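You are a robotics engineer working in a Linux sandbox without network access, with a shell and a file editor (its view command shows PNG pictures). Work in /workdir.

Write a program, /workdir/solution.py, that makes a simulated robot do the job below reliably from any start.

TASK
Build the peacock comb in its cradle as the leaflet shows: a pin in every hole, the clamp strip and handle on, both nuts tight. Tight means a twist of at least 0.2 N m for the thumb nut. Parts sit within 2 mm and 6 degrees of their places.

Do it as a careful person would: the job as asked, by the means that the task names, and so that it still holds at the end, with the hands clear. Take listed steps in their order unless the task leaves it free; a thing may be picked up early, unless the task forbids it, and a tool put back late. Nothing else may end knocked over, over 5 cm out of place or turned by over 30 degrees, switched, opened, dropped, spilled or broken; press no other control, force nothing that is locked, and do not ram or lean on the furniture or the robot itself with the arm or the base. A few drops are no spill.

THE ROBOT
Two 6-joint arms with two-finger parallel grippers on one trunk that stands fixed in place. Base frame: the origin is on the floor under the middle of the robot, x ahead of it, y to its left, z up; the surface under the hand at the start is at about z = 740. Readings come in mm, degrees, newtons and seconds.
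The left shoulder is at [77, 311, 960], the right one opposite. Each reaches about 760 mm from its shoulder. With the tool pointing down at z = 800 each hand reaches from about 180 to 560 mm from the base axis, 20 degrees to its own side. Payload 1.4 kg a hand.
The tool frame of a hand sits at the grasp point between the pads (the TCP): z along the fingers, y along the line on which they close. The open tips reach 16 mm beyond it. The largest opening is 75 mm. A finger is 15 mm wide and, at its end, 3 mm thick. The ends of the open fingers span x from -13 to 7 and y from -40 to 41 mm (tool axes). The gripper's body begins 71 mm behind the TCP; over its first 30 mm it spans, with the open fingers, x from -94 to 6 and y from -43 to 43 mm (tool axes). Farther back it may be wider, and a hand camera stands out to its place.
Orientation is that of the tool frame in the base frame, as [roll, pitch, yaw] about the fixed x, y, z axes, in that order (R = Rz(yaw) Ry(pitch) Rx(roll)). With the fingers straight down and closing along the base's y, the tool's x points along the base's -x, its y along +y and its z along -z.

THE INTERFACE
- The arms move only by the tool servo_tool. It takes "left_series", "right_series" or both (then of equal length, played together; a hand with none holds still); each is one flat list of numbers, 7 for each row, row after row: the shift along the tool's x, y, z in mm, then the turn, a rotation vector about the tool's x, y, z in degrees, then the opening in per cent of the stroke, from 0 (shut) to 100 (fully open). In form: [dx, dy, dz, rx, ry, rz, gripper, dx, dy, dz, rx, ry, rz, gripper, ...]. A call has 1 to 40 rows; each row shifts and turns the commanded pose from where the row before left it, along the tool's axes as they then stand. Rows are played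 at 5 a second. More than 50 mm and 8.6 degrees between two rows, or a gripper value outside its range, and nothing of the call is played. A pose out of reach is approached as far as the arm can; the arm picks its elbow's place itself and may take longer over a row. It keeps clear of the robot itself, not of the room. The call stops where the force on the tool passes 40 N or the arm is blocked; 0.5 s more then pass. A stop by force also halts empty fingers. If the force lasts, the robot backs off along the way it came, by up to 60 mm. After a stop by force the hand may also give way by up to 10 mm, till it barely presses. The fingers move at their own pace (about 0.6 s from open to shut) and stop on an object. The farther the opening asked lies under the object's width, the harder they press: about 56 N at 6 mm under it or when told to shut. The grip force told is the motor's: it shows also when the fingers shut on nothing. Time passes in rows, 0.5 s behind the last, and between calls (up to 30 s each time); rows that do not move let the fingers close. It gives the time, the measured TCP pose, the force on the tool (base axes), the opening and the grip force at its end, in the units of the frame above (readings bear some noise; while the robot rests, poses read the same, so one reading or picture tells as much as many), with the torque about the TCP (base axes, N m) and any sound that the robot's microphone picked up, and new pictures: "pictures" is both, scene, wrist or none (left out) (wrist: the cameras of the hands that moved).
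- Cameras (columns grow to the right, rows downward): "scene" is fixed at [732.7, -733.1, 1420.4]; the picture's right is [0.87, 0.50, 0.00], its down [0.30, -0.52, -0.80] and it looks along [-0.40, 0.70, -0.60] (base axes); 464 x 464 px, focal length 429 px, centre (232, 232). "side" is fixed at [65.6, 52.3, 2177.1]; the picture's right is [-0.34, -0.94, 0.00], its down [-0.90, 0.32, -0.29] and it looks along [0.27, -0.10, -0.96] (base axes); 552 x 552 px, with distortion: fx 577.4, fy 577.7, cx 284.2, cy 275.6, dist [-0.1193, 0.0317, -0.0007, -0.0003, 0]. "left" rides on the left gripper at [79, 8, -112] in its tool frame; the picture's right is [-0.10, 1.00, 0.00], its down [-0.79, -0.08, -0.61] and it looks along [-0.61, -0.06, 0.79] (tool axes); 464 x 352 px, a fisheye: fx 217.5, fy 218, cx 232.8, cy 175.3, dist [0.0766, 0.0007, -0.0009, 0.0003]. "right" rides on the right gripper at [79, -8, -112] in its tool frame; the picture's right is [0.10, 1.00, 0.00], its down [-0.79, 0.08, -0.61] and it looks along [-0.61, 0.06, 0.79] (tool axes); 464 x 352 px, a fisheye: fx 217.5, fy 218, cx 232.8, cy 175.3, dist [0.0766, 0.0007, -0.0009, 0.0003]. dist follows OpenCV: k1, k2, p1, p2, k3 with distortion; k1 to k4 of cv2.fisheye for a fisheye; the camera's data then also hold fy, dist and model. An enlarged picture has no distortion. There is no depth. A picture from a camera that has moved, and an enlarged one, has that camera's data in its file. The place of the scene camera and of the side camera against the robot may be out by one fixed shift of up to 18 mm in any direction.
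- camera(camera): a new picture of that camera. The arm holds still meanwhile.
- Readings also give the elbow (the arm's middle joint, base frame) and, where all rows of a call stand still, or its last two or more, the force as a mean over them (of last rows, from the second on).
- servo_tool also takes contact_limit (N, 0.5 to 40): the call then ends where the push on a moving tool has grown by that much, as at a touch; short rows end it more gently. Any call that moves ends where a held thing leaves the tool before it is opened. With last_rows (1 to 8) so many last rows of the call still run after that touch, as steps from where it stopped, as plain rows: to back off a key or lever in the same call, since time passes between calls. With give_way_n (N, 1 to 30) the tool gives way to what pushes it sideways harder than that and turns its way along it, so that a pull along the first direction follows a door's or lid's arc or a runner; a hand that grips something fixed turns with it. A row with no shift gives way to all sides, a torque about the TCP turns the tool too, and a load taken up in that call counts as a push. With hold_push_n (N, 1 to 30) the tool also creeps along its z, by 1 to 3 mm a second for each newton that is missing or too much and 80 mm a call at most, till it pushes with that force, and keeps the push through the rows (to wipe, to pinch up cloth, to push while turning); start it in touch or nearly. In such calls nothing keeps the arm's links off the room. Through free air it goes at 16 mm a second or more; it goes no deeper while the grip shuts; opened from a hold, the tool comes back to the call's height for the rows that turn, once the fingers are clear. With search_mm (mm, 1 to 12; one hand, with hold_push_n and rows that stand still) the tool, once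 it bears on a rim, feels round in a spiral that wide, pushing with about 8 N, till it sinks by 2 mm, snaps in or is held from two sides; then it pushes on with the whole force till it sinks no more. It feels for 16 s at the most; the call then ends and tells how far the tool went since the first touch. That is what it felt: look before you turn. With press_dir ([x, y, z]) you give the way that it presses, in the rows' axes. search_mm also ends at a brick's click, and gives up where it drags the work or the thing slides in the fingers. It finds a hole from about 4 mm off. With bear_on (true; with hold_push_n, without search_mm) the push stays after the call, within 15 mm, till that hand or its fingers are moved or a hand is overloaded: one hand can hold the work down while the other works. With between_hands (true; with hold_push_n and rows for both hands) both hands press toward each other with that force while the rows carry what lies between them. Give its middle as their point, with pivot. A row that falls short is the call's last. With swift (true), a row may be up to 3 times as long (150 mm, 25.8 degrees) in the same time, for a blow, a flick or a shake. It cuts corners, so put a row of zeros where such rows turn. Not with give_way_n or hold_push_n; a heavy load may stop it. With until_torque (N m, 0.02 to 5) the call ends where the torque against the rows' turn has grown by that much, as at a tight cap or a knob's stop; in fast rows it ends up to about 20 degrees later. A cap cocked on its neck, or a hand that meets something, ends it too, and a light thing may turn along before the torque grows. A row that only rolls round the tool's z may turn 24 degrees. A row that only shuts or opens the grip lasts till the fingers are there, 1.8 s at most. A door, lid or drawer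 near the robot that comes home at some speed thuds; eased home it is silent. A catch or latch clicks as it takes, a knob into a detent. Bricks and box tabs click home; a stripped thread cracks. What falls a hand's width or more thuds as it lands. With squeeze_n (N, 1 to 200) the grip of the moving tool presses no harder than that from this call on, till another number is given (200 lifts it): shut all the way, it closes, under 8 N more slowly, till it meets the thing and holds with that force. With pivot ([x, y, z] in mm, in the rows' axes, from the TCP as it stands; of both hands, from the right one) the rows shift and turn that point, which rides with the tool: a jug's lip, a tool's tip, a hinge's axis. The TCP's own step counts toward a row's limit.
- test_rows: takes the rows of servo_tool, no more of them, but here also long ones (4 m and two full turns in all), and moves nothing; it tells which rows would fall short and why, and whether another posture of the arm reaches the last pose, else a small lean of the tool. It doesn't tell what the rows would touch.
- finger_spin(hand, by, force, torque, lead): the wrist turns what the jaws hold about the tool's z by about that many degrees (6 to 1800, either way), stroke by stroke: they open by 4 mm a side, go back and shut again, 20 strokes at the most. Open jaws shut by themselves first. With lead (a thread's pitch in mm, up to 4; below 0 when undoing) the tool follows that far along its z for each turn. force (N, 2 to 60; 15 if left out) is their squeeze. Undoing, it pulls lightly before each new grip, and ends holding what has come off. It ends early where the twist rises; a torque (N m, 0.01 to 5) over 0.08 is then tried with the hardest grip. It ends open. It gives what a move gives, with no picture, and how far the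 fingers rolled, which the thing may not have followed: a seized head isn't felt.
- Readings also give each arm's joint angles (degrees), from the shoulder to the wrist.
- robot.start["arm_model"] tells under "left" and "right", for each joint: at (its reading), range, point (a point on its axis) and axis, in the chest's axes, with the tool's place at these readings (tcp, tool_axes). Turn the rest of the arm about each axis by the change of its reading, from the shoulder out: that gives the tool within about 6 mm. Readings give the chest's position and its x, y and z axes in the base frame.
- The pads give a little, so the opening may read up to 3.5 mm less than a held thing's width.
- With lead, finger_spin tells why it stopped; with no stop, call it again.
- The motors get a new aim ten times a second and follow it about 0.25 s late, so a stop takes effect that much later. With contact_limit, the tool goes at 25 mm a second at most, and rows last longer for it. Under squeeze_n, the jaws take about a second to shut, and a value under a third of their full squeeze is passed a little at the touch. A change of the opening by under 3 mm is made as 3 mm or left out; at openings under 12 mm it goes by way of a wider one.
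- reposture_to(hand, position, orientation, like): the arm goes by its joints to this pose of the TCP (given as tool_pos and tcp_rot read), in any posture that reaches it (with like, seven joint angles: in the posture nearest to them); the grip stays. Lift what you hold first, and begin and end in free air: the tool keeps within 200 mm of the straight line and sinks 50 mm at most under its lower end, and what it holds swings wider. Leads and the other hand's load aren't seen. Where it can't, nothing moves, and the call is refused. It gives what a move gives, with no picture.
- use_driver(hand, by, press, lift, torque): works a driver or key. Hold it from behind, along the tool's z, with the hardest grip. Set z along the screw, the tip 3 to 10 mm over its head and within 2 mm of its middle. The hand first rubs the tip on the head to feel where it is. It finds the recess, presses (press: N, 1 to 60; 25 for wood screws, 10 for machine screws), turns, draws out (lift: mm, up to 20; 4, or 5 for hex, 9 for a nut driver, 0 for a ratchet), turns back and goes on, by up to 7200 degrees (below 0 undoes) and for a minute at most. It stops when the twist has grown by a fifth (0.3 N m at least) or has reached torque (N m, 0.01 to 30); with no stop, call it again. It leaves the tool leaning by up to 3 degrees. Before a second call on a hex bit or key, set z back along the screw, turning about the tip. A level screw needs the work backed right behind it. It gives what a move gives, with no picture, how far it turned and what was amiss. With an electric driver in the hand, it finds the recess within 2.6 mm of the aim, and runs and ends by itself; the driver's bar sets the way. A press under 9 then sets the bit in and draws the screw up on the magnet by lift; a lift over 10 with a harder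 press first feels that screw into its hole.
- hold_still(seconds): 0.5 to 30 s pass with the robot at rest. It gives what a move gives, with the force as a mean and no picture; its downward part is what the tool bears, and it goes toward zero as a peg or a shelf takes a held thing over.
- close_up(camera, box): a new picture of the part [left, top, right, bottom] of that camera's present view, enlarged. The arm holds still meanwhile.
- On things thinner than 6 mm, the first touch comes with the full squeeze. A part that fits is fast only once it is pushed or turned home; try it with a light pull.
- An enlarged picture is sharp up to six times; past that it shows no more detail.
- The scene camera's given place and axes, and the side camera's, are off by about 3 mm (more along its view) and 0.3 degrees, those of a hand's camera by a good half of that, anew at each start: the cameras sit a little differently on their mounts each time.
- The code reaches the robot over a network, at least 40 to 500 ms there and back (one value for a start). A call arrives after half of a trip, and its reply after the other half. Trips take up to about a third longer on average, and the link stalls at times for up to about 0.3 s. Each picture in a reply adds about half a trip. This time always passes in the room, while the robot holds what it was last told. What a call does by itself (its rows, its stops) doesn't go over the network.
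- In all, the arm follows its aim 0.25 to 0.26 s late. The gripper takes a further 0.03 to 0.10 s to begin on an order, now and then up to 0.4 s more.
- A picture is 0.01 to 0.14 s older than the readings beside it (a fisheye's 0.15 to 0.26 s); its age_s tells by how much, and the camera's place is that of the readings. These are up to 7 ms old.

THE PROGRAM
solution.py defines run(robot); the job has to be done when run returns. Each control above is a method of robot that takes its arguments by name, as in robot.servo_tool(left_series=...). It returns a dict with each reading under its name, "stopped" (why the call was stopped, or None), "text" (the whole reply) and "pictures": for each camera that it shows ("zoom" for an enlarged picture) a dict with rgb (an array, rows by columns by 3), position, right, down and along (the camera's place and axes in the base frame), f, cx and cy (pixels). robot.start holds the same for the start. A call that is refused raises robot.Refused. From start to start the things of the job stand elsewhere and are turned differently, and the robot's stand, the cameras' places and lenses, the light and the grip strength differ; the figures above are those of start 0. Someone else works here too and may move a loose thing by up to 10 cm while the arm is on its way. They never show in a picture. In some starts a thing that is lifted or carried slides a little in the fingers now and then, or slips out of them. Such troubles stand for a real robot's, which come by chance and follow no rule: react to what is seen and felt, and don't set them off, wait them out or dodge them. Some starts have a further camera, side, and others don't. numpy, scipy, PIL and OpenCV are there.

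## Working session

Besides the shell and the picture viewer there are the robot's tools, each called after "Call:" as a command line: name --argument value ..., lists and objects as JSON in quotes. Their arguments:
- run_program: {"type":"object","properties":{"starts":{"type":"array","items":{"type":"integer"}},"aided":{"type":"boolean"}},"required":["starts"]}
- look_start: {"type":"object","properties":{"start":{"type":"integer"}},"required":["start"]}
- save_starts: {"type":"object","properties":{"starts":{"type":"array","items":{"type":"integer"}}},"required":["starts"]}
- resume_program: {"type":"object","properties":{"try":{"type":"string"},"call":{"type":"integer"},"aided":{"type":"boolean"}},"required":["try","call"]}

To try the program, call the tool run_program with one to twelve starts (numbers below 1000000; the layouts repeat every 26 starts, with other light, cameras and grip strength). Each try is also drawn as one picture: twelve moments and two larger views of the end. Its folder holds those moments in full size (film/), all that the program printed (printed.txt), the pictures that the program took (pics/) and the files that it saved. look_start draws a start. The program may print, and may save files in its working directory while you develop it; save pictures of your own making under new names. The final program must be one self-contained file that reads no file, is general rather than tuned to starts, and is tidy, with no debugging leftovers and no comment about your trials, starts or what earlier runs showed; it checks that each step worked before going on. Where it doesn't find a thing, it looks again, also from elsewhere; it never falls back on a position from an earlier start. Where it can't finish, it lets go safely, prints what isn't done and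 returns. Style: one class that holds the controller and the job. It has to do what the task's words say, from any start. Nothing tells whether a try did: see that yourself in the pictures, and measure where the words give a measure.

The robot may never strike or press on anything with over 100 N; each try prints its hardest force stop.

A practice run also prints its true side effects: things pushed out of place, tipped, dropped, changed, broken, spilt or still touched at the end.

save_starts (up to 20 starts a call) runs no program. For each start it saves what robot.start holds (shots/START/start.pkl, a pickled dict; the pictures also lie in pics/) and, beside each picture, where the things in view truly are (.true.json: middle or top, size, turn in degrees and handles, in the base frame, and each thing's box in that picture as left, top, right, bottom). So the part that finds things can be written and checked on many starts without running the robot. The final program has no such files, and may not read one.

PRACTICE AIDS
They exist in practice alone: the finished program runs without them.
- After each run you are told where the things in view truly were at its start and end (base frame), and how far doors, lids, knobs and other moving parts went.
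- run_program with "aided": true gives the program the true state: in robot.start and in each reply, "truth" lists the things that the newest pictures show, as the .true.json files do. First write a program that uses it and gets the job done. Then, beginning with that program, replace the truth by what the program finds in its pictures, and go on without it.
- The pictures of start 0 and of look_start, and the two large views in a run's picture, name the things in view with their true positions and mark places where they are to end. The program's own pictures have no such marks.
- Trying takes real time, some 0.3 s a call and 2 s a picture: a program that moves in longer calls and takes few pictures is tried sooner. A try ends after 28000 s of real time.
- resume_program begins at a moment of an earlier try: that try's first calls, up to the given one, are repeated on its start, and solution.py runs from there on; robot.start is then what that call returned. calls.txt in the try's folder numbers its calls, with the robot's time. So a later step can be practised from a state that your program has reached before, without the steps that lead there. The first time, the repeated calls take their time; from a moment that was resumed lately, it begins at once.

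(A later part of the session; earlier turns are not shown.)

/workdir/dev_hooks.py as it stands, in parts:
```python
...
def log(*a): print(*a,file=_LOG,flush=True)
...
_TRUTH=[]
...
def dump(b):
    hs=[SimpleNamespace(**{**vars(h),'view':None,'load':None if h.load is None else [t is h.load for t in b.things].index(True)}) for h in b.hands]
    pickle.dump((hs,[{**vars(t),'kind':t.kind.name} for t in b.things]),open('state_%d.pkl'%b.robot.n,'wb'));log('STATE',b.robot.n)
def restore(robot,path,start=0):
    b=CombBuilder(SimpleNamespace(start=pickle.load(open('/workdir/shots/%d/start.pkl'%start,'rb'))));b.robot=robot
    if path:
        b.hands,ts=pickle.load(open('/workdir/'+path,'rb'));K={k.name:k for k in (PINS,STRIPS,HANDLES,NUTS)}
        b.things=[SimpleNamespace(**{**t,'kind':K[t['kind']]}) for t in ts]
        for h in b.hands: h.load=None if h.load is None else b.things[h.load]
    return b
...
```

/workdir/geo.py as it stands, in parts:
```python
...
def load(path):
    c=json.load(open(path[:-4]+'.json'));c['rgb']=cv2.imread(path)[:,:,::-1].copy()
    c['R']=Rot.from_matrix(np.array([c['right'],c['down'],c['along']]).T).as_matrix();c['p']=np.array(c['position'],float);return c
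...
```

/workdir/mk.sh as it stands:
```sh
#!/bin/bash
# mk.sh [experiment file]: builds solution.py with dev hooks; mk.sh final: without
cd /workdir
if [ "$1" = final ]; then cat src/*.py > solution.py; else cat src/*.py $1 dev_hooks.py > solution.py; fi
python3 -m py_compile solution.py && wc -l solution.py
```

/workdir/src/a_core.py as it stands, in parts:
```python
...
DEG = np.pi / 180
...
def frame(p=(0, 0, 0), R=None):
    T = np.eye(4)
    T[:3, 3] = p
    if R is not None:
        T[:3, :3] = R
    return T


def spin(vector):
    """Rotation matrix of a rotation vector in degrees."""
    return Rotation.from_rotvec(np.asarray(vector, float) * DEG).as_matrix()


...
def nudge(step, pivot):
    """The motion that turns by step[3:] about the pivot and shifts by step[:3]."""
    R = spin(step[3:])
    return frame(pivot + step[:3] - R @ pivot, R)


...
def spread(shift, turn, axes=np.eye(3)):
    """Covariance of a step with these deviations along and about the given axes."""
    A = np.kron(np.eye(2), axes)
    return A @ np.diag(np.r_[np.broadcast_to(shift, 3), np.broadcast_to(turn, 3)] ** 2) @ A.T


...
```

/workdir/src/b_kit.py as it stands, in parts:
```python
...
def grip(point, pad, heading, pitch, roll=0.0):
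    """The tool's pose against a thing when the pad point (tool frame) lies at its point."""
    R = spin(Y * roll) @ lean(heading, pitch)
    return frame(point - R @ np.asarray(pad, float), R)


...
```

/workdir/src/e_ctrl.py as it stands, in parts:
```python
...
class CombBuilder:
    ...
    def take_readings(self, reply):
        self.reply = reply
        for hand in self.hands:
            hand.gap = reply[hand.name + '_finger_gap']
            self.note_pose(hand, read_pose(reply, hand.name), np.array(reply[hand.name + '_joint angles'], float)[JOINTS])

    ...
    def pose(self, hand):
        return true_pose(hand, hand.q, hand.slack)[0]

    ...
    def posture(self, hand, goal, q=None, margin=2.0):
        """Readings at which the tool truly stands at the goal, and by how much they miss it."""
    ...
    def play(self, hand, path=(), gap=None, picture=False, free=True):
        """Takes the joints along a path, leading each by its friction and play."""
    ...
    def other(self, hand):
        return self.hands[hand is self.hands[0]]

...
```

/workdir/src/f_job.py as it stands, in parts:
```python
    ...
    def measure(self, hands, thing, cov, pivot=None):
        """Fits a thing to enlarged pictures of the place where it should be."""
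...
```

```bash
cd /workdir && cat src/e_ctrl.py
```

```text
# ---------------------------------------------------------------- the controller and the job

class Unfinished(Exception):
    """A step that could not be done."""


class CombBuilder:

    def __init__(self, robot):
        self.robot = robot
        self.reply = robot.start
        self.things = []
        chest = np.array(robot.start['chest position'], float)
        self.hands = []
        for name, side in SIDES.items():
            chain = make_chain(robot.start['arm_model'][name], chest)
            read = read_pose(robot.start, name)
            eye = inv(read) @ make_view(robot.start['pictures'][name]).pose
            self.hands.append(SimpleNamespace(
                name=name, side=side, chain=chain, q=chain.zero, slack=np.zeros(6), aim=read, astray=False,
                gap=STROKE, opening=100.0, to_kit=np.eye(4), load=None, grip=None, view=None, eye=eye, eye_as_read=eye,
                error=ERROR_START.copy(), error_cov=np.diag(ERROR_SPREAD ** 2),
                drag=DRAG_START.copy(), drag_cov=np.tile(np.diag(DRAG_SPREAD ** 2), (6, 1, 1))))
        self.take_readings(robot.start)

    # ------------------------------------------------------------ readings

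    def take_readings(self, reply):
        self.reply = reply
        for hand in self.hands:
            hand.gap = reply[hand.name + '_finger_gap']
            self.note_pose(hand, read_pose(reply, hand.name), np.array(reply[hand.name + '_joint angles'], float)[JOINTS])

    def note_pose(self, hand, read, q):
        """Refines the joint angles by the tool's pose as read."""
        T, J, _ = forward(hand.chain, q)
        weight = 1 / np.array([0.08, 0.08, 0.08, 0.04, 0.04, 0.04])
        miss = between(T, read, T[:3, 3]) * weight
        self.follow(hand, q + np.linalg.lstsq(np.r_[J * weight[:, None], np.eye(6) / 0.05], np.r_[miss, np.zeros(6)], rcond=None)[0])
        self.carry(hand)

    def carry(self, hand):
        if hand.load:
            hand.load.pose = self.pose(hand) @ hand.grip

    def follow(self, hand, q):
        """Notes a change of the joints: it takes up their play, and what was learnt in passing fades."""
        hand.slack = np.clip(hand.slack + (q - hand.q) / (PLAY / 2), -1, 1)
        travel = np.abs(q - hand.q)
        keep = np.r_[np.ones(36), np.full(6, np.exp(-np.linalg.norm(travel) / 30))]
        hand.error = hand.error * keep
        hand.error_cov = hand.error_cov * np.outer(keep, keep) + np.diag((1 - keep ** 2) * ERROR_SPREAD ** 2)
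        keep = np.r_[1, 1, 1, np.full(2, np.exp(-np.linalg.norm(travel) / 15))]
        hand.drag = hand.drag * keep
        hand.drag_cov = hand.drag_cov * np.outer(keep, keep) + np.diag((1 - keep ** 2) * DRAG_SPREAD ** 2)
        hand.q = q

    def pose(self, hand):
        return true_pose(hand, hand.q, hand.slack)[0]

    # ------------------------------------------------------------ moving

    def posture(self, hand, goal, q=None, margin=2.0):
        """Readings at which the tool truly stands at the goal, and by how much they miss it."""
        q = hand.q if q is None else q
        for _ in range(3):
            T = true_pose(hand, q, hand.slack)[0]
            q, miss = inverse(hand.chain, forward(hand.chain, q)[0] @ inv(T) @ goal, q, margin)
            if miss > 40:
                break
        return q, miss

    def solve(self, hand, goal, margin=2.0):
        """The posture for a pose anywhere, or None if it is out of reach."""
        q, miss = self.posture(hand, goal, np.r_[-self.heading(hand, goal[:3, 3]), MID_POSTURE[1:]], margin)
        return q if miss < 0.5 else None

    def line(self, hand, goal, step=15.0, start=None):
        """Postures along the straight way to the goal, as far as the arm reaches."""
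        q = hand.q if start is None else start
        T = true_pose(hand, q, hand.slack)[0]
        way = between(T, goal, T[:3, 3])
        count = int(max(np.linalg.norm(way[:3]) / step, np.linalg.norm(way[3:]) / 5)) + 1
        path = []
        for share in np.arange(1, count + 1) / count:
            q, miss = self.posture(hand, nudge(way * share, T[:3, 3]) @ T, q)
            if miss > 1.5:
                break
            path.append(q)
        return path

    def play(self, hand, path=(), gap=None, picture=False, free=True):
        """Takes the joints along a path, leading each by its friction and play."""
        if hand.astray:
            self.reset_aim(hand)
        if gap is not None:
            hand.opening = float(np.clip(100 * gap / STROKE, 0, 100))
        path = np.array([hand.q, *path])
        steps = np.diff(path, axis=0)
        senses = np.sign(steps) * (np.abs(steps).sum(0) > 0.7 * LEAST_STEP)
        stages = [(path[0], 0.8 * senses[0])] if len(steps) else []
        aims = []
        for q, sense in stages + list(zip(path[1:], senses)):
            lead = (drag_terms(hand.chain, q, sense) * hand.drag).sum(1)
            lead += hand.error[12:18] * (hand.slack - np.sign(sense)) * (sense != 0)
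            command = np.clip(q + lead, *hand.chain.limits.T)
            aims.append(forward(hand.chain, command)[0])
        start = hand.q
        for q in path[1:-1]:
            self.follow(hand, q)
        if self.send(hand, aims, picture) and free and len(steps):
            self.learn_drag(hand, command, senses[-1] * (np.abs(path[-1] - start) > 0.7 * LEAST_STEP))

    def send(self, hand, aims, picture):
        """Plays a series of commanded poses; tells whether all of it ran."""
        rows = []
        for aim in aims:
            step = inv(hand.aim) @ aim
            count = int(max(np.linalg.norm(step[:3, 3]) / 45, np.linalg.norm(turn_of(step[:3, :3])) / 8)) + 1
            part = spin(turn_of(step[:3, :3]) / count)
            for k in range(count):
                rows.append([*(step[:3, 3] @ np.linalg.matrix_power(part, k) / count), *turn_of(part), hand.opening])
            hand.aim = aim
        rows += [[0, 0, 0, 0, 0, 0, hand.opening]] * (4 if picture else 2)
        hand.view = None
        while rows:
            series, rows = rows[:40], rows[40:]
            reply = self.robot.servo_tool(**{hand.name + '_series': [float(v) for row in series for v in row]},
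                                          pictures='wrist' if picture and not rows else 'none')
            short = bool(reply['stopped']) or 'out of reach' in reply['text']
            if short:
                break
        self.take_readings(reply)
        hand.astray = hand.astray or short
        if hand.name in reply.get('pictures', {}):
            hand.view = self.place_view(hand, reply['pictures'][hand.name])
        return not short

    def reset_aim(self, hand):
        """Sets the commanded pose anew, which a stop leaves unknown."""
        hand.aim = read_pose(self.reply, hand.name)
        angles = Rotation.from_matrix(hand.aim[:3, :3]).as_euler('xyz', degrees=True)
        with suppress(self.robot.Refused):
            self.take_readings(self.robot.reposture_to(hand=hand.name, position=hand.aim[:3, 3].tolist(), orientation=angles.tolist(),
                                                       like=list(self.reply[hand.name + '_joint angles'])))
            hand.astray = bool(self.reply['stopped'])

    def learn_drag(self, hand, command, sense):
        """Learns from a free move how the joints lag."""
        terms = drag_terms(hand.chain, hand.q, sense)
        for j in np.flatnonzero(sense):
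            gain = hand.drag_cov[j] @ terms[j]
            variance = terms[j] @ gain + SCATTER[j] ** 2
            surprise = np.clip(command[j] - hand.q[j] - terms[j] @ hand.drag[j], -0.6, 0.6)
            hand.drag[j] += gain * surprise / variance
            hand.drag_cov[j] -= np.outer(gain, gain) / variance

    def trim(self, hand, goal, weigh, tries=8):
        """Brings the tool to the goal with the fewest joints, till the weighed miss is under 1."""
        choices = (np.arange(1, 64)[:, None] >> np.arange(6)) & 1
        for _ in range(tries):
            T, J, _ = true_pose(hand, hand.q, hand.slack)
            miss, slopes = weigh @ between(T, goal, T[:3, 3]), weigh @ J
            if np.linalg.norm(miss) < 1:
                return True
            best = (np.inf, None)
            for chosen in choices:
                A = slopes * chosen
                step = np.linalg.solve(A.T @ A + 0.02 * np.eye(6), A.T @ miss)
                step = np.sign(step) * np.maximum(np.abs(step), LEAST_STEP) * chosen
                cost = np.sum((miss - slopes @ step) ** 2) + np.sum((A * SCATTER) ** 2)
                best = min(best, (cost, tuple(step)))
            if best[0] > 0.8 * miss @ miss:
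                break
            step = np.array(best[1])
            count = int(np.abs(step).max() / 1.0) + 1
            self.play(hand, [hand.q + step * (k + 1) / count for k in range(count)])
        T = self.pose(hand)
        return np.linalg.norm(weigh @ between(T, goal, T[:3, 3])) < 1

    # ------------------------------------------------------------ looking

    def other(self, hand):
        return self.hands[hand is self.hands[0]]

    def scenery(self, *left_out):
        """Shapes and poses of all parts whose place is known, and of the table."""
        return [(DESK, np.eye(4))] + [(t.kind.body, t.pose) for t in self.things if t.pose is not None and not any(t is o for o in left_out)]

    def outer_shape(self, hand):
        return hand_shape(round(hand.gap)), self.pose(hand)

    def place_view(self, hand, picture, enlarged=False):
        """Places a hand's picture by the kit's edges in it; this also corrects the hand's pose."""
        view = make_view(picture)
        self.note_pose(hand, view.pose @ inv(hand.eye_as_read), hand.q)
        T, _, slopes = true_pose(hand, hand.q, hand.slack)
        view.pose, view.hidden = T @ hand.eye, [self.outer_shape(h) for h in (hand, self.other(hand))]
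        view.faith = 12 if enlarged else 150
        cov = slopes @ hand.error_cov @ slopes.T + spread(0.25, 0.06)
        pivot, others = T[:3, 3], self.scenery()
        seen = fit([view], KIT, np.eye(4), cov, pivot, others, *((5, (20, 6)) if enlarged else ()))
        if not enlarged and (seen.found < 0.35 or np.trace(cov[:3, :3]) > 30):
            for guess in search([view], KIT, np.eye(4), cov + spread(3, 1), pivot, others, keep=2):
                other = fit([view], KIT, np.eye(4), cov, pivot, others, guess=guess)
                seen = other if other.support > seen.support else seen
        view.sure = seen.found > 0.3 and seen.count > 50
        if view.sure:
            gain = hand.error_cov @ slopes.T @ np.linalg.inv(cov)
            hand.error = hand.error + gain @ between(T, inv(seen.pose) @ T, pivot)
            hand.error_cov = hand.error_cov - gain @ (cov - seen.cov) @ gain.T
            view.pose = inv(seen.pose) @ view.pose
            view.hidden[0] = (view.hidden[0][0], inv(seen.pose) @ T)
            self.carry(hand)
        log('   look#%d' % self.robot.n, hand.name[0], 'zoom' if enlarged else 'wide', between(T, inv(seen.pose) @ T, pivot), 'found %.2f n %d' % (seen.found, seen.count), '' if view.sure else 'UNSURE')
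        return view

    def look(self, hand):
        if hand.view is None:
            hand.view = self.place_view(hand, self.robot.camera(camera=hand.name)['pictures'][hand.name])
        return hand.view

    def zoom(self, hand, points, margin=8):
        """An enlarged picture round these points, or None if they are out of sight."""
        view = self.look(hand)
        pixels = project(view, np.asarray(points, float))
        pixels = pixels[inside(view, pixels)]
        if not len(pixels):
            return None
        half = np.clip(np.ptp(pixels, axis=0).max() / 2 + margin, 39, 170)
        middle = np.clip((pixels.min(0) + pixels.max(0)) / 2, half, view.size - half)
        box = [int(round(v)) for v in (*(middle - half), *(middle + half))]
        return self.place_view(hand, self.robot.close_up(camera=hand.name, box=box)['pictures']['zoom'], True)

    def find_kit(self):
        T, middle = frame((480, 0, 0)), 780 * Z
        view = make_view(self.robot.start['pictures']['scene'])
        T = search([view], KIT, T, spread((60, 90, 4), (0.2, 0.2, 10)), at(T, middle), [(DESK, T)], count=12000, blurs=(8, 5, 3))[0]
        seen = fit([view], KIT, T, spread(8, (0.3, 0.3, 1)), at(T, middle), [(DESK, T)])
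        place = frame(at(seen.pose, middle) * (1, 1, 0), spin(turn_of(seen.pose[:3, :3]) * Z))
        for hand in self.hands:
            hand.to_kit = inv(place)

    def heading(self, hand, point):
        """The direction from the shoulder to a point."""
        x, y, _ = np.asarray(point) - at(hand.to_kit, hand.chain.points[0])
        return np.arctan2(y, x) / DEG
```

```bash
cd /workdir && cat src/f_job.py; cat exp/e4.py exp/e7.py; cat dev_hooks.py; cat show.sh
```

```text
    # ------------------------------------------------------------ planning

    def room(self, hand, T, gap, *left_out):
        """How far the hand and its load stay from everything else at this pose."""
        scene = [(KIT, np.eye(4))] + self.scenery(hand.load, *left_out)
        least = clearance(hand_shape(round(gap)), T, scene)
        return clearance(hand.load.kind.body, T @ hand.grip, scene, least) if hand.load else least

    def apart(self, hand, q, other_q):
        """The distance between the two arms."""
        return cdist(skeleton(hand.chain, q), skeleton(self.other(hand).chain, other_q)).min()

    def strain(self, hand, T):
        """A cost that grows toward the ends of the arm's reach."""
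        q = self.solve(hand, T, 4)
        if q is None:
            return np.inf
        spare = np.minimum(q - hand.chain.limits[:, 0], hand.chain.limits[:, 1] - q)
        return (max(0, 75 - q[2]) / 15) ** 2 + np.sum((np.maximum(0, 20 - spare) / 10) ** 2) + ((q[4] - 90) / 50) ** 2 + (q[5] / 90) ** 2

    def easiest(self, hand, thing, poses, hold, most):
        """Of the poses of a thing, the one where the hand can hold it best, with its cost."""
        best = (most, None)
        costs = [self.strain(hand, frame(Z * 25) @ P @ hold) for P in poses]
        for k in np.argsort(costs):
            if costs[k] >= best[0]:
                break
            room = self.room(hand, poses[k] @ hold, thing.kind.opening, thing)
            cost = costs[k] + (max(0, 4 - room) / 3) ** 2
            if room > 0.5 and cost < best[0]:
                best = (cost, poses[k])
        return best

    def plan(self, thing, goals):
        """The hand and the hold that take a thing to one of the goals most easily."""
        best = SimpleNamespace(cost=30.0, hand=None)
        for cost, hold in thing.kind.grips:
            for hand in self.hands:
                if cost < best.cost:
                    first, start = self.easiest(hand, thing, [thing.pose @ turn for turn in thing.kind.turns], hold, best.cost - cost)
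                    if start is not None:
                        last, goal = self.easiest(hand, thing, [P @ turn for P in goals for turn in thing.kind.turns], hold, best.cost - cost - first)
                        if goal is not None:
                            best = SimpleNamespace(cost=cost + first + last, hand=hand, hold=hold, start=start, goal=goal)
        return best if best.hand else None

    def travel(self, hand, goal, gap=None, picture=False):
        """Takes the tool to a pose by the lowest way that keeps clear of everything."""
        last = self.solve(hand, goal)
        if last is None:
            raise Unfinished('a place is out of reach')
        ends = [(hand.q, self.pose(hand)), (last, goal)]
        best = (-np.inf, None)
        for k in range(12):
            level = min(T[2, 3] for _, T in ends) + 20 * k
            up, down = ([q] + (self.line(hand, frame(Z * (level - T[2, 3])) @ T, start=q) if level > T[2, 3] + 1 else []) for q, T in ends)
            over = swing(up[-1], down[-1], 3.0 * max(0, k - 5))
            room = min(self.room(hand, true_pose(hand, q, hand.slack)[0], max(hand.gap, gap or 0)) for q in over)
            if room > best[0]:
                best = (room, up[1:] + over + down[-2::-1])
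            if room > 12:
                break
        other = self.other(hand)
        if min(self.apart(hand, q, other.q) for q in best[1]) < min(130, self.apart(hand, hand.q, other.q) - 5):
            self.park(other)
        self.play(hand, best[1], gap, picture)

    # ------------------------------------------------------------ getting ready

    def park(self, hand):
        self.travel(hand, hand.to_kit @ frame((290, 440 * hand.side, 1000), lean(10 * hand.side, 15)))

    def aimed(self, hand, point, pitch):
        return frame(point, lean(self.heading(hand, point), pitch))

    def calibrate(self, hand):
        """Finds the hand against the kit, and its camera against its fingers."""
        for point, pitch in (((-130, 120 * hand.side, 940), 15), ((-150, 30 * hand.side, 880), 5)):
            self.travel(hand, self.aimed(hand, point, pitch), STROKE, True)
        views = [self.zoom(hand, at(self.pose(hand), [(7, y, 16), (-15, y, 0), (7, y, -10)])) for y in (hand.gap / 2, -hand.gap / 2)]
        T = self.pose(hand)
        for view in views:
            view.pose, view.hidden, view.faith = T @ hand.eye, [], 75
        fingers = shape(finger_solids(hand.gap, (FINGER_END, FINGER_ROOT)))
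        seen = fit(views, fingers, T, spread(2, 0.17), views[0].pose[:3, 3], [(KIT, np.eye(4))] + self.scenery(), 5, (36, 12, 4))
        log('fingers', between(np.eye(4), inv(T) @ seen.pose, np.zeros(3)), seen.found)
        hand.eye = inv(seen.pose) @ T @ hand.eye
        hand.error[30:36] += between(np.eye(4), inv(T) @ seen.pose, np.zeros(3))
        hand.view = None

    def stand_by(self, hand, point):
        """Puts a free hand where its camera sees the point from its own side, clear of the other arm."""
        for distance, heading in product((350, 400, 450), (45, 60, 75)):
            R = lean(-heading * hand.side, 38)
            T = frame(point - R @ (hand.eye[:3, 3] + distance * unit(np.array([-0.4, 0, 1]))), R)
            if self.apart(hand, self.posture(hand, T)[0], self.other(hand).q) > 145:
                if np.linalg.norm(self.pose(hand)[:3, 3] - T[:3, 3]) > 70:
                    self.travel(hand, T, STROKE, True)
                return

    # ------------------------------------------------------------ taking and placing

    def measure(self, hands, thing, cov, pivot=None):
        """Fits a thing to enlarged pictures of the place where it should be."""
        views = [view for view in (self.zoom(hand, at(thing.pose, thing.kind.body.marks)) for hand in hands) if view]
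        if thing.kind.round:
            flat = np.eye(6)
            flat[3:, 3:] -= np.outer(thing.pose[:3, 2], thing.pose[:3, 2])
            cov = flat @ cov @ flat
        for view in views:
            view.faith = 25
        seen = fit(views, thing.kind.body, thing.pose, cov, pivot, [(KIT, np.eye(4))] + self.scenery(thing), 4, (30, 10, 4))
        seen.views = views
        log('   measure', thing.kind.name, seen.pose[:3, 3], turn_of(seen.pose[:3, :3]), 'moved', between(thing.pose, seen.pose, thing.pose[:3, 3]), 'found %.2f n %d' % (seen.found, seen.count), np.sqrt(np.diag(seen.cov)))
        snap(thing.kind.name, views, [(thing.kind.body, seen.pose), (KIT, np.eye(4))], self.scenery(thing))
        return seen

    def watch_load(self, hand):
        """Measures, with both hands' cameras, how the load sits between the fingers."""
        self.look(hand)
        T = self.pose(hand)
        seen = self.measure([hand, self.other(hand)], hand.load, spread((1.5, 0.7, 1.5), (1.5, 3, 1.5), T[:3, :3]), at(T, (0, 0, 11)))
        hand.grip = inv(self.pose(hand)) @ seen.pose
        self.carry(hand)
        log('   grip', hand.grip[:3, 3], hand.grip[:3, 2])
        return seen

    def hover(self, hand, entry, height):
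        """The pose from which the shoulder alone sinks the tool by this height to the entry pose."""
        q = self.posture(hand, entry)[0]
        J = true_pose(hand, q, hand.slack)[1]
        q = q + np.eye(6)[1] * height / J[2, 1]
        return true_pose(hand, q, hand.slack)[0], J[:, 1]

    def sink(self, hand, depth, picture=False):
        J = true_pose(hand, hand.q, hand.slack)[1]
        count = int(depth / 3) + 1
        self.play(hand, [hand.q - np.eye(6)[1] * depth / J[2, 1] * (k + 1) / count for k in range(count)], picture=picture, free=False)

    def take(self, thing, way):
        hand, kind = way.hand, thing.kind
        thing.pose = way.start
        self.travel(hand, frame(Z * 40) @ thing.pose @ way.hold, kind.opening, True)
        thing.pose = self.measure([hand], thing, spread((1.5, 1.5, 0.3), (0.3, 0.3, 2))).pose
        self.play(hand, self.line(hand, frame(Z * 16) @ thing.pose @ way.hold), picture=True)
        thing.pose = self.measure([hand], thing, spread((0.7, 0.7, 0.3), (0.3, 0.3, 0.5))).pose
        G = thing.pose @ way.hold
        self.play(hand, self.line(hand, frame(Z * 1) @ G, 5))
        self.trim(hand, G, demands(G, at(G, (0, 0, 12)), 1.2, 1.2, 2))
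        self.play(hand, gap=0, picture=True)
        self.look(hand)
        T = self.pose(hand)
        hand.load, hand.grip = thing, inv(T) @ thing.pose
        log('   grip', hand.grip[:3, 3], hand.grip[:3, 2])
        self.play(hand, self.line(hand, frame(Z * (66 if kind is PINS else 25)) @ T, 8), free=False)

    def enter(self, hand, goal):
        """Starts the load into its hole or onto its studs."""
        kind = hand.load.kind
        entry = frame(Z * (kind.entry - goal[2, 3])) @ goal
        self.travel(hand, frame(Z * 15) @ entry @ inv(hand.grip), picture=True)
        self.stand_by(self.other(hand), np.r_[goal[:2, 3], 835])
        self.watch_load(hand)
        for _ in range(4):
            G, slide = self.hover(hand, entry @ inv(hand.grip), 6)
            leads = at(G @ hand.grip, kind.leads)
            weigh = demands(G, leads, 0.8, 2.5, 2.5, slide[:3] + np.cross(slide[3:] * DEG, leads.mean(0) - G[:3, 3]))
            miss = np.linalg.norm(weigh @ between(self.pose(hand), G, G[:3, 3]))
            log('   miss', miss)
            if miss < 1.4:
                break
            self.trim(hand, G, weigh)
            self.look(hand)
        self.watch_load(hand)
        self.sink(hand, hand.load.pose[2, 3] - kind.entry + 8, picture=True)
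        self.watch_load(hand)

    def lower(self, hand, goal):
        self.play(hand, self.line(hand, goal @ inv(hand.grip), 4), picture=True, free=False)
        self.watch_load(hand)

    def let_go(self, hand):
        thing, hand.load = hand.load, None
        self.play(hand, gap=thing.kind.opening)
        self.play(hand, self.line(hand, frame(Z * 40) @ self.pose(hand)), picture=True)
        thing.pose = self.measure([hand, self.other(hand)], thing, spread((1, 1, 2), 1)).pose

    def fit_part(self, thing, goal):
        way = self.plan(thing, [goal])
        log('PLAN', thing.kind.name, way.hand.name, way.cost, way.hold[:3, 3], way.hold[:3, 2], (way.start @ way.hold)[:3, 2], (way.goal @ way.hold)[:3, 2])
        self.take(thing, way)
        self.enter(way.hand, way.goal)
        self.lower(way.hand, way.goal)
        self.let_go(way.hand)


def run(robot):
    b=CombBuilder(robot);b.find_kit()
    for hand in b.hands: b.park(hand)
    pins=[SimpleNamespace(kind=PINS,pose=frame((RACK_X,y*s,RACK_TOP))) for s in (1,-1) for y in RACK_Y]
    strip=SimpleNamespace(kind=STRIPS,pose=frame((-105,200,761)))
    handle=SimpleNamespace(kind=HANDLES,pose=frame((-105,-200,753)))
    nuts=[SimpleNamespace(kind=NUTS,pose=frame((x-511,y+20,753))) for x,y in ((428,-66),(456,-192))]
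    b.things=pins+[strip,handle]+nuts
    for hand in b.hands:
        b.calibrate(hand);b.stand_by(hand,np.array([0,0,830.]))
    for k,hole in zip((0,1,4,5,6,7,2,3),NEAR_ROW+FAR_ROW[::-1]):
        b.fit_part(pins[k],frame((*hole,BAR_TOP)))
    b.fit_part(strip,frame(Z*(BAR_TOP+PIN_HEAD)))
    b.fit_part(handle,frame(Z*(BAR_TOP+PIN_HEAD+STRIP_THICK)))
    pickle.dump((b.hands,b.things),open('state.pkl','wb'))


def run(robot):
    _TRUTH.append('thumb nut')
    b=restore(robot,'runs/016_start0/state_72.pkl');b.take_readings(robot.hold_still(seconds=0.5))
    nut=b.things[-1];goal=frame((0,-108,840))
    way=b.plan(nut,[goal]);h=way.hand
    log('PLAN',h.name,way.cost,way.hold[:3,2],(way.goal@way.hold)[:3,2])
    b.take(nut,way);b.enter(h,way.goal);dump(b)
    b.sink(h,4,True);b.watch_load(h);dump(b)
    axis=np.array([0,-108,0.])
    def arc(T,by,drop=0):
        n=int(abs(by)/6)+1;q=h.q;path=[]
        for s in np.arange(1,n+1)/n:
            q,m=b.posture(h,nudge(np.r_[0,0,-drop*s,0,0,by*s],axis)@T,q);path.append(q)
            if m>1: log('MISS',m)
        return path
    T=frame((0,-108,h.load.pose[2,3]-1),way.goal[:3,:3])@inv(h.grip)
    b.play(h,arc(T,-50),picture=True,free=False);b.watch_load(h)
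    T=nudge(np.r_[0,0,0,0,0,-50],axis)@T
    for k in range(5):
        grip=h.grip;h.load=None
        b.play(h,gap=42,picture=True)
        nut.pose=b.measure([h,b.other(h)],nut,spread((.7,.7,1),2)).pose
        b.play(h,arc(T,110),picture=True);T=nudge(np.r_[0,0,0,0,0,110],axis)@T
        b.play(h,gap=0,picture=True)
        b.play(h,arc(T,-110,0.5),picture=True,free=False);T=nudge(np.r_[0,0,-.5,0,0,-110],axis)@T
    b.play(h,gap=42,picture=True)
    nut.pose=b.measure([h,b.other(h)],nut,spread((.7,.7,1),2)).pose
    dump(b)


# ================= dev hooks
import pickle,time,traceback
np.set_printoptions(precision=2,suppress=True,linewidth=220)
_LOG=open('dev.txt','w');_DATA=[]
def log(*a): print(*a,file=_LOG,flush=True)
def _draw(view,things,others=(),s=2,sp=3.0):
    im=cv2.resize(view.rgb.astype(np.uint8),None,fx=s,fy=s,interpolation=cv2.INTER_CUBIC)
    for i,(b,T) in enumerate(things):
        l=outline(view,b,T,[*others,*[t for j,t in enumerate(things) if j!=i],*getattr(view,'hidden',())],sp)
        for u,sg in zip(project(view,l.points),l.sign):
            cv2.circle(im,tuple(int(round(x)) for x in ((u+.5)*s-.5)*4),3,(0,255,0) if sg else (0,255,255),-1,cv2.LINE_AA,2)
    return im
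_N=[0]
def snap(tag,views,things,others=(),s=1.25):
    if not views: return
    ims=[_draw(v,things,others,s=s,sp=5.0) for v in views];h=max(i.shape[0] for i in ims)
    im=np.concatenate([np.pad(i,((0,h-i.shape[0]),(0,0),(0,0))) for i in ims],1)
    _N[0]+=1;cv2.imwrite('v%03d_%s.jpg'%(_N[0],tag),im[:,:,::-1]);log('   snap',_N[0],tag)
_TRUTH=[]
class _Counter:
    def __init__(s,r): s._r=r;s.n=0
    def __getattr__(s,k):
        v=getattr(s._r,k)
        if k in('start','Refused') or not callable(v): return v
        def f(*a,**kw):
            s.n+=1;r=v(*a,**kw)
            extra=[l for l in r.get('text','').split('\n') if l and not l.startswith(('time_s','left_','right_','chest','left joints','right joints','stops so far'))]
            if r.get('stopped') or (extra and k not in('camera','close_up')): log('  !! call',s.n,k,r.get('stopped'),extra)
            for t in (r.get('truth') or {}).get('things',[]) if isinstance(r.get('truth'),dict) else r.get('truth') or []:
                if t['name'] in _TRUTH and k!='close_up': log('      TRUE',t['name'],t['centre'],t['yaw'],t['tilt'],t['foot_top_z'],{k:v for k,v in t.items() if k not in('name','centre','yaw','tilt','foot_top_z','size','box')})
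            return r
        return f
_play=CombBuilder.play
def _p(self,hand,path=(),*a,**k):
    q0=hand.q;T0=self.pose(hand);want=true_pose(hand,path[-1],hand.slack)[0] if len(path) else T0
    r=_play(self,hand,path,*a,**k);T=self.pose(hand);n=hand.name
    log('#%d'%self.robot.n,n[0],'t%.0f'%self.reply['time_s'],'rows',len(path),'at',T[:3,3].round(1),'err',between(want,T,want[:3,3]).round(1),'dq',(path[-1]-q0).round(1) if len(path) else '','F',self.reply[n+'_ft_force'],self.reply[n+'_moment'],'gap',hand.gap,self.reply[n+'_grasp_force'])
    _DATA.append(dict(kind='play',h=n,q0=q0,path=np.array(path),q=hand.q,cmd=inverse(hand.chain,hand.aim,hand.q)[0],free=k.get('free',True),tau=torques(hand.chain,hand.q),drag=hand.drag.copy(),n=self.robot.n))
    return r
CombBuilder.play=_p
_pv=CombBuilder.place_view
def _v(self,hand,picture,*a,**k):
    v=_pv(self,hand,picture,*a,**k);v.n=self.robot.n;v.hand=hand.name;return v
CombBuilder.place_view=_v
_fit=fit
_BODIES=dict(KIT=KIT,PIN=PIN,STRIP=STRIP,HANDLE=HANDLE,NUT=NUT,DESK=DESK)
def _name(b): return next((k for k,v in _BODIES.items() if v is b),None)
def fit(views,body,T,cov,pivot=None,others=(),*a,**k):
    r=_fit(views,body,T,cov,pivot,others,*a,**k)
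    if _name(body) not in (None,'KIT'):
        _DATA.append(dict(kind='fit',body=_name(body),T=T,cov=cov,pivot=pivot,others=[(_name(b),P) for b,P in others],pose=r.pose,found=r.found,snap=_N[0]+1,
            views=[dict(n=getattr(v,'n',None),hand=getattr(v,'hand',None),pose=v.pose,hidden=[(abs(b.solids[0].points[:,1]).min()*2,P) for b,P in v.hidden]) for v in views]))
    return r
def dump(b):
    hs=[SimpleNamespace(**{**vars(h),'view':None,'load':None if h.load is None else [t is h.load for t in b.things].index(True)}) for h in b.hands]
    pickle.dump((hs,[{**vars(t),'kind':t.kind.name} for t in b.things]),open('state_%d.pkl'%b.robot.n,'wb'));log('STATE',b.robot.n)
def restore(robot,path,start=0):
    b=CombBuilder(SimpleNamespace(start=pickle.load(open('/workdir/shots/%d/start.pkl'%start,'rb'))));b.robot=robot
    if path:
        b.hands,ts=pickle.load(open('/workdir/'+path,'rb'));K={k.name:k for k in (PINS,STRIPS,HANDLES,NUTS)}
        b.things=[SimpleNamespace(**{**t,'kind':K[t['kind']]}) for t in ts]
        for h in b.hands: h.load=None if h.load is None else b.things[h.load]
    return b
_run=run
def run(robot):
    try: _run(_Counter(robot))
    except Exception: log(traceback.format_exc());print(traceback.format_exc()[-800:])
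    pickle.dump(_DATA,open('log.pkl','wb'))
#!/bin/bash
# show.sh RUN [from] [to] : compact log
d=$(ls -d /workdir/runs/$1_*); awk -v a=${2:-0} -v b=${3:-99999} '{ if (match($0,/#[0-9]+/)) n=substr($0,RSTART+1,RLENGTH-1)+0; if (n>=a && n<=b) print }' $d/dev.txt | grep -v "look#.*found 0.[4-9]" | sed 's/  */ /g; s/\[ /[/g; s/ \]/]/g; s/ rows / r/' | cut -c1-200
```

```bash
cd /workdir; cat dv.py mont.py sub.py; ./show.sh 017 | tail -60; python3 -c "
import json
d=json.load(open('shots/0/pics/000_scene.true.json'))
for t in (d['things'] if isinstance(d,dict) else d): print(t)
"
```

```text
"""dev helpers"""
import json,pickle,glob,time,sys
exec(''.join(open(f).read() for f in sorted(glob.glob('/workdir/src/[a-d]_*.py'))))
np.set_printoptions(precision=2,suppress=True,linewidth=220)
def loadpic(path):
    c=json.load(open(path[:-4]+'.json'));c['rgb']=cv2.imread(path)[:,:,::-1].copy();return c
def draw(view,things,others=(),s=2,sp=3.0):
    im=cv2.resize(view.rgb.astype(np.uint8),None,fx=s,fy=s,interpolation=cv2.INTER_CUBIC)
    for i,(b,T) in enumerate(things):
        l=outline(view,b,T,[*others,*[t for j,t in enumerate(things) if j!=i],*getattr(view,'hidden',())],sp)
        for u,sg in zip(project(view,l.points),l.sign):
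            cv2.circle(im,tuple(int(round(x)) for x in ((u+.5)*s-.5)*4),3,(0,255,0) if sg else (0,255,255),-1,cv2.LINE_AA,2)
    return im
def save(ims,path,cols=2):
    h=max(i.shape[0] for i in ims);w=max(i.shape[1] for i in ims);rows=(len(ims)+cols-1)//cols
    M=np.zeros((h*rows,w*min(cols,len(ims)),3),np.uint8)
    for k,i in enumerate(ims): M[k//cols*h:k//cols*h+i.shape[0],k%cols*w:k%cols*w+i.shape[1]]=i
    cv2.imwrite(path,M[:,:,::-1])
def tcp(r,h): return frame(r[h+'_tool_pos'],Rotation.from_euler('xyz',r[h+'_tcp_rot'],degrees=True).as_matrix())
import sys
from PIL import Image
def mont(files,out,cols=2,scale=1.0):
    ims=[Image.open(f).convert('RGB') for f in files]
    if scale!=1: ims=[i.resize((int(i.width*scale),int(i.height*scale)),Image.LANCZOS) for i in ims]
    w=max(i.width for i in ims);h=max(i.height for i in ims)
    rows=(len(ims)+cols-1)//cols
    M=Image.new('RGB',(w*cols,h*rows))
    for k,i in enumerate(ims): M.paste(i,((k%cols)*w,(k//cols)*h))
    M.save(out)
if __name__=='__main__':
    mont(sys.argv[4:],sys.argv[1],int(sys.argv[2]),float(sys.argv[3]))
def sub(f,a,b,n=1):
    s=open('/workdir/'+f).read();assert s.count(a)>=1,(f,a);open('/workdir/'+f,'w').write(s.replace(a,b) if n==0 else s.replace(a,b,n))
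def cut(f,a,b,new):
    s=open('/workdir/'+f).read();i=s.index(a);j=s.index(b,i) if b else len(s);open('/workdir/'+f,'w').write(s[:i]+new+s[j:])
#32 r t585 r0 at [-1.6 -106.2 860.] err [-0. -0.3 -0.2 -0.1 -0. -0.4] dq F [-3.9, -2.2, 0.9] [0.04, -0.03, 0.02] gap 42.5 0.0
 measure nut [0.01 -107.44 837.61] [0.28 -0.2 -35.37] moved [0.52 -0.19 -0.51 -0.01 -0.06 -0.] found 0.44 n 321 [0.15 0.13 0.11 0.42 0.37 0.]
 snap 9 nut
 TRUE thumb nut [428.0, -66.0, 760.0] 124.0 0 [753.0, 768.0] {}
 TRUE thumb nut [511.0, -128.0, 845.0] 136.0 0 [837.0, 852.0] {}
#35 r t592 r19 at [-0.5 -111.4 859.8] err [0.9 -0.2 1.1 -0.1 -0.3 -0.4] dq [-3.4 -3. 5.9 -6.1 -33.4 -110.] F [-4.3, -1.0, -0.1] [0.0, -0.03, -0.02] gap 42.5 0.1
 TRUE thumb nut [428.0, -66.0, 760.0] 124.0 0 [753.0, 768.0] {}
 TRUE thumb nut [512.0, -128.0, 845.0] 136.0 0 [837.0, 852.0] {}
#36 r t594 r0 at [-0.7 -111. 859.8] err [-0.2 0.4 0.1 0.1 0. 0.2] dq F [-4.1, -1.9, 0.5] [-0.02, -0.04, -0.03] gap 24.8 55.6
 TRUE thumb nut [428.0, -66.0, 760.0] 124.0 0 [753.0, 768.0] {}
 TRUE thumb nut [511.0, -128.0, 844.0] 27.0 0 [837.0, 852.0] {}
#37 r t600 r19 at [-2.4 -105.6 859.3] err [0.2 0. 1.2 0.4 -0.3 0.4] dq [3.6 3.2 -5.6 6. 33.5 110.] F [-4.1, -3.0, 0.3] [0.06, -0.01, 0.05] gap 24.8 56.0
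 TRUE thumb nut [428.0, -66.0, 760.0] 124.0 0 [753.0, 768.0] {}
 TRUE thumb nut [511.0, -128.0, 844.0] 27.0 0 [837.0, 852.0] {}
#38 r t602 r0 at [-2.5 -105.5 859.2] err [-0.1 0.1 -0.1 -0.2 0.2 -0.3] dq F [-4.3, -3.7, -0.8] [0.02, -0.02, 0.02] gap 41.8 0.1
 measure nut [-0.09 -107.18 837.54] [0.33 -0.26 -35.37] moved [-0.1 0.25 -0.06 0.03 -0.07 -0.] found 0.45 n 324 [0.15 0.13 0.11 0.42 0.36 0.]
 snap 10 nut
 TRUE thumb nut [428.0, -66.0, 760.0] 124.0 0 [753.0, 768.0] {}
 TRUE thumb nut [511.0, -128.0, 844.0] 27.0 0 [837.0, 852.0] {}
#41 r t609 r19 at [-0.3 -110.7 859.7] err [1. 0.5 1.6 0.1 -0.1 -0.3] dq [-3.5 -2.9 5.5 -5.8 -33.5 -110.1] F [-4.1, -0.8, -0.5] [-0.01, -0.04, -0.04] gap 41.8 0.0
 TRUE thumb nut [428.0, -66.0, 760.0] 124.0 0 [753.0, 768.0] {}
 TRUE thumb nut [512.0, -128.0, 844.0] 27.0 0 [837.0, 852.0] {}
#42 r t611 r0 at [-0.6 -110.7 859.7] err [-0.3 -0.1 -0. 0.2 0.1 0.3] dq F [-2.0, -0.2, 0.8] [0.0, 0.02, -0.06] gap 24.3 56.2
 TRUE thumb nut [428.0, -66.0, 760.0] 124.0 0 [753.0, 768.0] {}
 TRUE thumb nut [511.0, -128.0, 844.0] -82.0 0 [837.0, 852.0] {}
#43 r t616 r19 at [-2.2 -105.9 859.4] err [0.4 -0.3 1.7 0.5 -0.1 0.2] dq [3.7 3.1 -5.3 5.7 34. 110.2] F [-4.6, -2.5, 0.6] [0.1, -0.1, 0.04] gap 24.1 56.2
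 TRUE thumb nut [428.0, -66.0, 760.0] 124.0 0 [753.0, 768.0] {}
 TRUE thumb nut [511.0, -128.0, 844.0] -82.0 0 [837.0, 852.0] {}
#44 r t619 r0 at [-2.3 -106.3 859.2] err [-0.1 -0.3 -0.2 -0.2 0.2 -0.4] dq F [-3.3, -1.9, -1.1] [-0.01, -0.02, 0.0] gap 42.1 0.1
 measure nut [-0.2 -107.33 837.2] [0.27 -0.34 -35.37] moved [-0.12 -0.14 -0.35 -0.08 -0.06 -0.] found 0.43 n 323 [0.15 0.13 0.11 0.42 0.37 0.]
 snap 11 nut
 TRUE thumb nut [428.0, -66.0, 760.0] 124.0 0 [753.0, 768.0] {}
 TRUE thumb nut [511.0, -128.0, 844.0] -82.0 0 [837.0, 852.0] {}
#47 r t626 r19 at [-0.9 -110.9 858.4] err [0.5 0.3 0.8 0.1 -0.2 -0.3] dq [-3.4 -3.1 6. -6.3 -33.4 -110.3] F [-3.9, -0.7, -0.5] [0.03, -0.07, -0.04] gap 42.1 0.0
 TRUE thumb nut [428.0, -66.0, 760.0] 124.0 0 [753.0, 768.0] {}
 TRUE thumb nut [511.0, -128.0, 844.0] -82.0 0 [837.0, 852.0] {}
#48 r t628 r0 at [-0.7 -110.9 858.4] err [0.2 0. -0.1 0.1 0.1 0.2] dq F [-4.2, -2.2, 0.7] [0.01, -0.01, 0.02] gap 24.7 56.4
 TRUE thumb nut [428.0, -66.0, 760.0] 124.0 0 [753.0, 768.0] {}
 TRUE thumb nut [511.0, -128.0, 844.0] 168.0 0 [836.0, 852.0] {}
#49 r t633 r19 at [-2. -105.8 858.2] err [0.5 -0.1 1.1 0.2 0.1 0.] dq [3.7 3.2 -5.7 6. 33.9 110.2] F [-4.5, -2.6, 0.5] [0.23, -0.13, 0.04] gap 24.7 55.8
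 TRUE thumb nut [428.0, -66.0, 760.0] 124.0 0 [753.0, 768.0] {}
 TRUE thumb nut [511.0, -128.0, 844.0] 168.0 0 [836.0, 851.0] {}
#50 r t635 r0 at [-2. -105.6 858.3] err [-0. 0.1 0.1 0. -0. 0.] dq F [-3.9, -2.0, 0.0] [0.05, -0.02, 0.04] gap 41.6 0.0
 measure nut [0.13 -107.6 836.76] [0.14 -0.36 -35.37] moved [0.33 -0.27 -0.44 -0.13 0.02 -0.] found 0.39 n 319 [0.15 0.14 0.12 0.42 0.38 0.]
 snap 12 nut
 TRUE thumb nut [428.0, -66.0, 760.0] 124.0 0 [753.0, 768.0] {}
 TRUE thumb nut [511.0, -128.0, 844.0] 168.0 0 [836.0, 851.0] {}
#53 r t642 r19 at [-0.9 -111.3 858.1] err [0.4 -0.1 1. 0. -0. -0.3] dq [-3.5 -3.1 6. -6.2 -33.4 -110.1] F [-5.3, -1.2, 0.0] [-0.01, -0.02, -0.07] gap 41.6 0.2
 TRUE thumb nut [428.0, -66.0, 760.0] 124.0 0 [753.0, 768.0] {}
 TRUE thumb nut [511.0, -128.0, 844.0] 168.0 0 [836.0, 851.0] {}
#54 r t644 r0 at [-0.9 -111.3 858.2] err [-0. 0. 0. -0. -0.1 0.1] dq F [-3.3, -0.4, -0.5] [-0.02, -0.06, -0.04] gap 24.8 56.1
 TRUE thumb nut [428.0, -66.0, 760.0] 124.0 0 [753.0, 768.0] {}
 TRUE thumb nut [511.0, -128.0, 844.0] 58.0 0 [836.0, 851.0] {}
#55 r t650 r19 at [-3. -105.7 857.9] err [-0.5 -0.1 1.3 0.4 0.1 -0.1] dq [3.6 3.1 -5.4 5.7 33.7 110.] F [-4.5, -4.3, 0.7] [0.16, -0.08, 0.06] gap 24.7 56.1
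 TRUE thumb nut [428.0, -66.0, 760.0] 124.0 0 [753.0, 768.0] {}
 TRUE thumb nut [511.0, -128.0, 844.0] 58.0 0 [836.0, 851.0] {}
#56 r t652 r0 at [-3.3 -105.7 857.6] err [-0.3 0. -0.3 -0.1 0.2 0.] dq F [-4.0, -3.0, -0.9] [0.06, -0.02, 0.03] gap 41.8 0.1
 measure nut [0.12 -108.1 836.23] [0.79 -0.56 -35.37] moved [-0.01 -0.5 -0.53 0.55 -0.39 0.] found 0.37 n 320 [0.15 0.13 0.12 0.44 0.39 0.]
 snap 13 nut
STATE 58
{'name': 'comb pin', 'centre': [531.0, 180.0, 788.0], 'size': [12.0, 12.0, 62.0], 'yaw': -90.0, 'tilt': 0, 'foot_top_z': [757.0, 819.0]}
{'name': 'comb pin', 'centre': [531.0, 222.0, 788.0], 'size': [12.0, 12.0, 62.0], 'yaw': -90.0, 'tilt': 0, 'foot_top_z': [757.0, 819.0]}
{'name': 'comb pin', 'centre': [531.0, 264.0, 788.0], 'size': [12.0, 12.0, 62.0], 'yaw': -90.0, 'tilt': 0, 'foot_top_z': [757.0, 819.0]}
{'name': 'comb pin', 'centre': [531.0, 306.0, 788.0], 'size': [12.0, 12.0, 62.0], 'yaw': -90.0, 'tilt': 0, 'foot_top_z': [757.0, 819.0]}
{'name': 'comb pin', 'centre': [531.0, -220.0, 788.0], 'size': [12.0, 12.0, 62.0], 'yaw': -90.0, 'tilt': 0, 'foot_top_z': [757.0, 819.0], 'box': [271, 318, 278, 327]}
{'name': 'comb pin', 'centre': [531.0, -262.0, 788.0], 'size': [12.0, 12.0, 62.0], 'yaw': -90.0, 'tilt': 0, 'foot_top_z': [757.0, 819.0], 'box': [261, 333, 268, 342]}
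{'name': 'comb pin', 'centre': [531.0, -304.0, 788.0], 'size': [12.0, 12.0, 62.0], 'yaw': -90.0, 'tilt': 0, 'foot_top_z': [757.0, 819.0], 'box': [251, 350, 258, 359]}
{'name': 'comb pin', 'centre': [531.0, -346.0, 788.0], 'size': [12.0, 12.0, 62.0], 'yaw': -90.0, 'tilt': 0, 'foot_top_z': [757.0, 819.0], 'box': [239, 367, 246, 377]}
{'name': 'clamp strip', 'centre': [406.0, 180.0, 765.0], 'size': [250.0, 38.0, 8.0], 'yaw': -90.0, 'tilt': 0, 'foot_top_z': [761.0, 769.0], 'box': [269, 195, 318, 247]}
{'name': 'comb handle', 'centre': [406.0, -220.0, 775.0], 'size': [242.0, 22.0, 44.0], 'yaw': -90.0, 'tilt': 0, 'foot_top_z': [753.0, 797.0], 'box': [180, 282, 250, 363]}
{'name': 'thumb nut', 'centre': [428.0, -66.0, 760.0], 'size': [26.0, 26.0, 15.0], 'yaw': 125.0, 'tilt': 0, 'foot_top_z': [753.0, 768.0], 'box': [256, 270, 267, 281]}
{'name': 'thumb nut', 'centre': [456.0, -192.0, 760.0], 'size': [26.0, 26.0, 15.0], 'yaw': -65.0, 'tilt': 0, 'foot_top_z': [753.0, 768.0], 'box': [240, 310, 252, 322]}
```

View /workdir/start0/pics/000_scene.png

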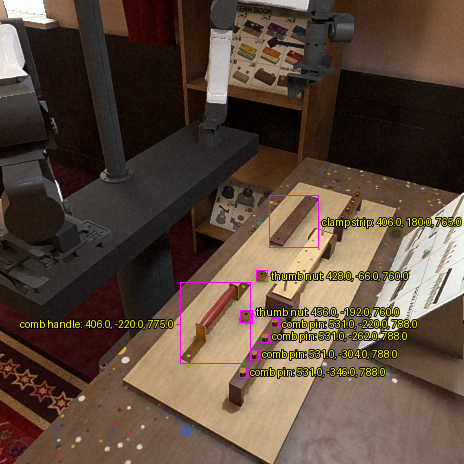

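```bash
cd /workdir && cat > exp/e8.py <<'EOF'


def run(robot):
    _TRUTH.append('thumb nut')
    b=restore(robot,'runs/017_start0/state_58.pkl');b.take_readings(robot.hold_still(seconds=0.5))
    nut=b.things[-1];h=b.hands[1]
    axis=np.array([0,-108,0.])
    def arc(T,by,drop=0):
        n=int(abs(by)/6)+1;q=h.q;path=[]
        for s in np.arange(1,n+1)/n:
            q,m=b.posture(h,nudge(np.r_[0,0,-drop*s,0,0,by*s],axis)@T,q);path.append(q)
            if m>1: log('MISS',m)
        return path
    hold=grip(Z*10,(1,0,11.5),0,22)
    T0=b.pose(h);head=np.arctan2(T0[1,2],T0[0,2])/DEG;log('heading',head)
    z=nut.pose[2,3]
    def P(a): return frame((0,-108,z),spin(Z*a))@hold
    for k in range(20):
        b.play(h,arc(P(head),110),picture=(k%4==0))
        b.play(h,gap=0)
        b.play(h,arc(P(head+110),-110,0.3),free=False);z-=110/360
        b.play(h,gap=38,picture=(k%4==3))
        if k%4==3 or z<832.6:
            nut.pose=b.measure([h,b.other(h)],nut,spread((.7,.7,1),2)).pose;z=nut.pose[2,3]
            dump(b)
            if z<832.6: break
EOF
./mk.sh exp/e8.py
```

```text
1088 solution.py
```

Call:
resume_program --try "017_start0" --call 346 --aided true

```text
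start 0: the program ran to its end; ended at 824 s after 56 calls; force stops 0; side effects: none; picture: runs/018_start0/film.png
truly, at the start (base frame, mm): comb pin middle [531.0, 180.0, 788.0], turned -90.0 degrees; comb pin middle [531.0, 222.0, 788.0], turned -90.0 degrees; comb pin middle [531.0, 264.0, 788.0], turned -90.0 degrees; comb pin middle [531.0, 306.0, 788.0], turned -90.0 degrees; comb pin middle [531.0, -220.0, 788.0], turned -90.0 degrees; comb pin middle [531.0, -262.0, 788.0], turned -90.0 degrees; comb pin middle [531.0, -304.0, 788.0], turned -90.0 degrees; comb pin middle [531.0, -346.0, 788.0], turned -90.0 degrees; clamp strip middle [406.0, 180.0, 765.0], turned -90.0 degrees; comb handle middle [406.0, -220.0, 775.0], turned -90.0 degrees; thumb nut middle [428.0, -66.0, 760.0], turned 125.0 degrees; thumb nut middle [456.0, -192.0, 760.0], turned -65.0 degrees
truly, at the end (base frame, mm): comb pin middle [501.0, 57.0, 790.0], turned -105.0 degrees; comb pin middle [501.0, 13.0, 790.0], turned -105.0 degrees; comb pin middle [501.0, -31.0, 790.0], turned -75.0 degrees; comb pin middle [500.0, -75.0, 790.0], turned -60.0 degrees; clamp strip middle [512.0, -21.0, 825.0], turned -90.0 degrees; comb handle middle [512.0, -21.0, 851.0], turned -90.0 degrees; thumb nut middle [428.0, -66.0, 760.0], turned 124.0 degrees; thumb nut middle [512.0, -129.0, 840.0], turned -172.0 degrees; comb bar middle [512.0, -21.0, 821.0], turned -90.0 degrees; kit board middle [481.0, -20.0, 773.0], turned -90.0 degrees; leaflet middle [774.0, 61.0, 873.0], turned -90.0 degrees
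```

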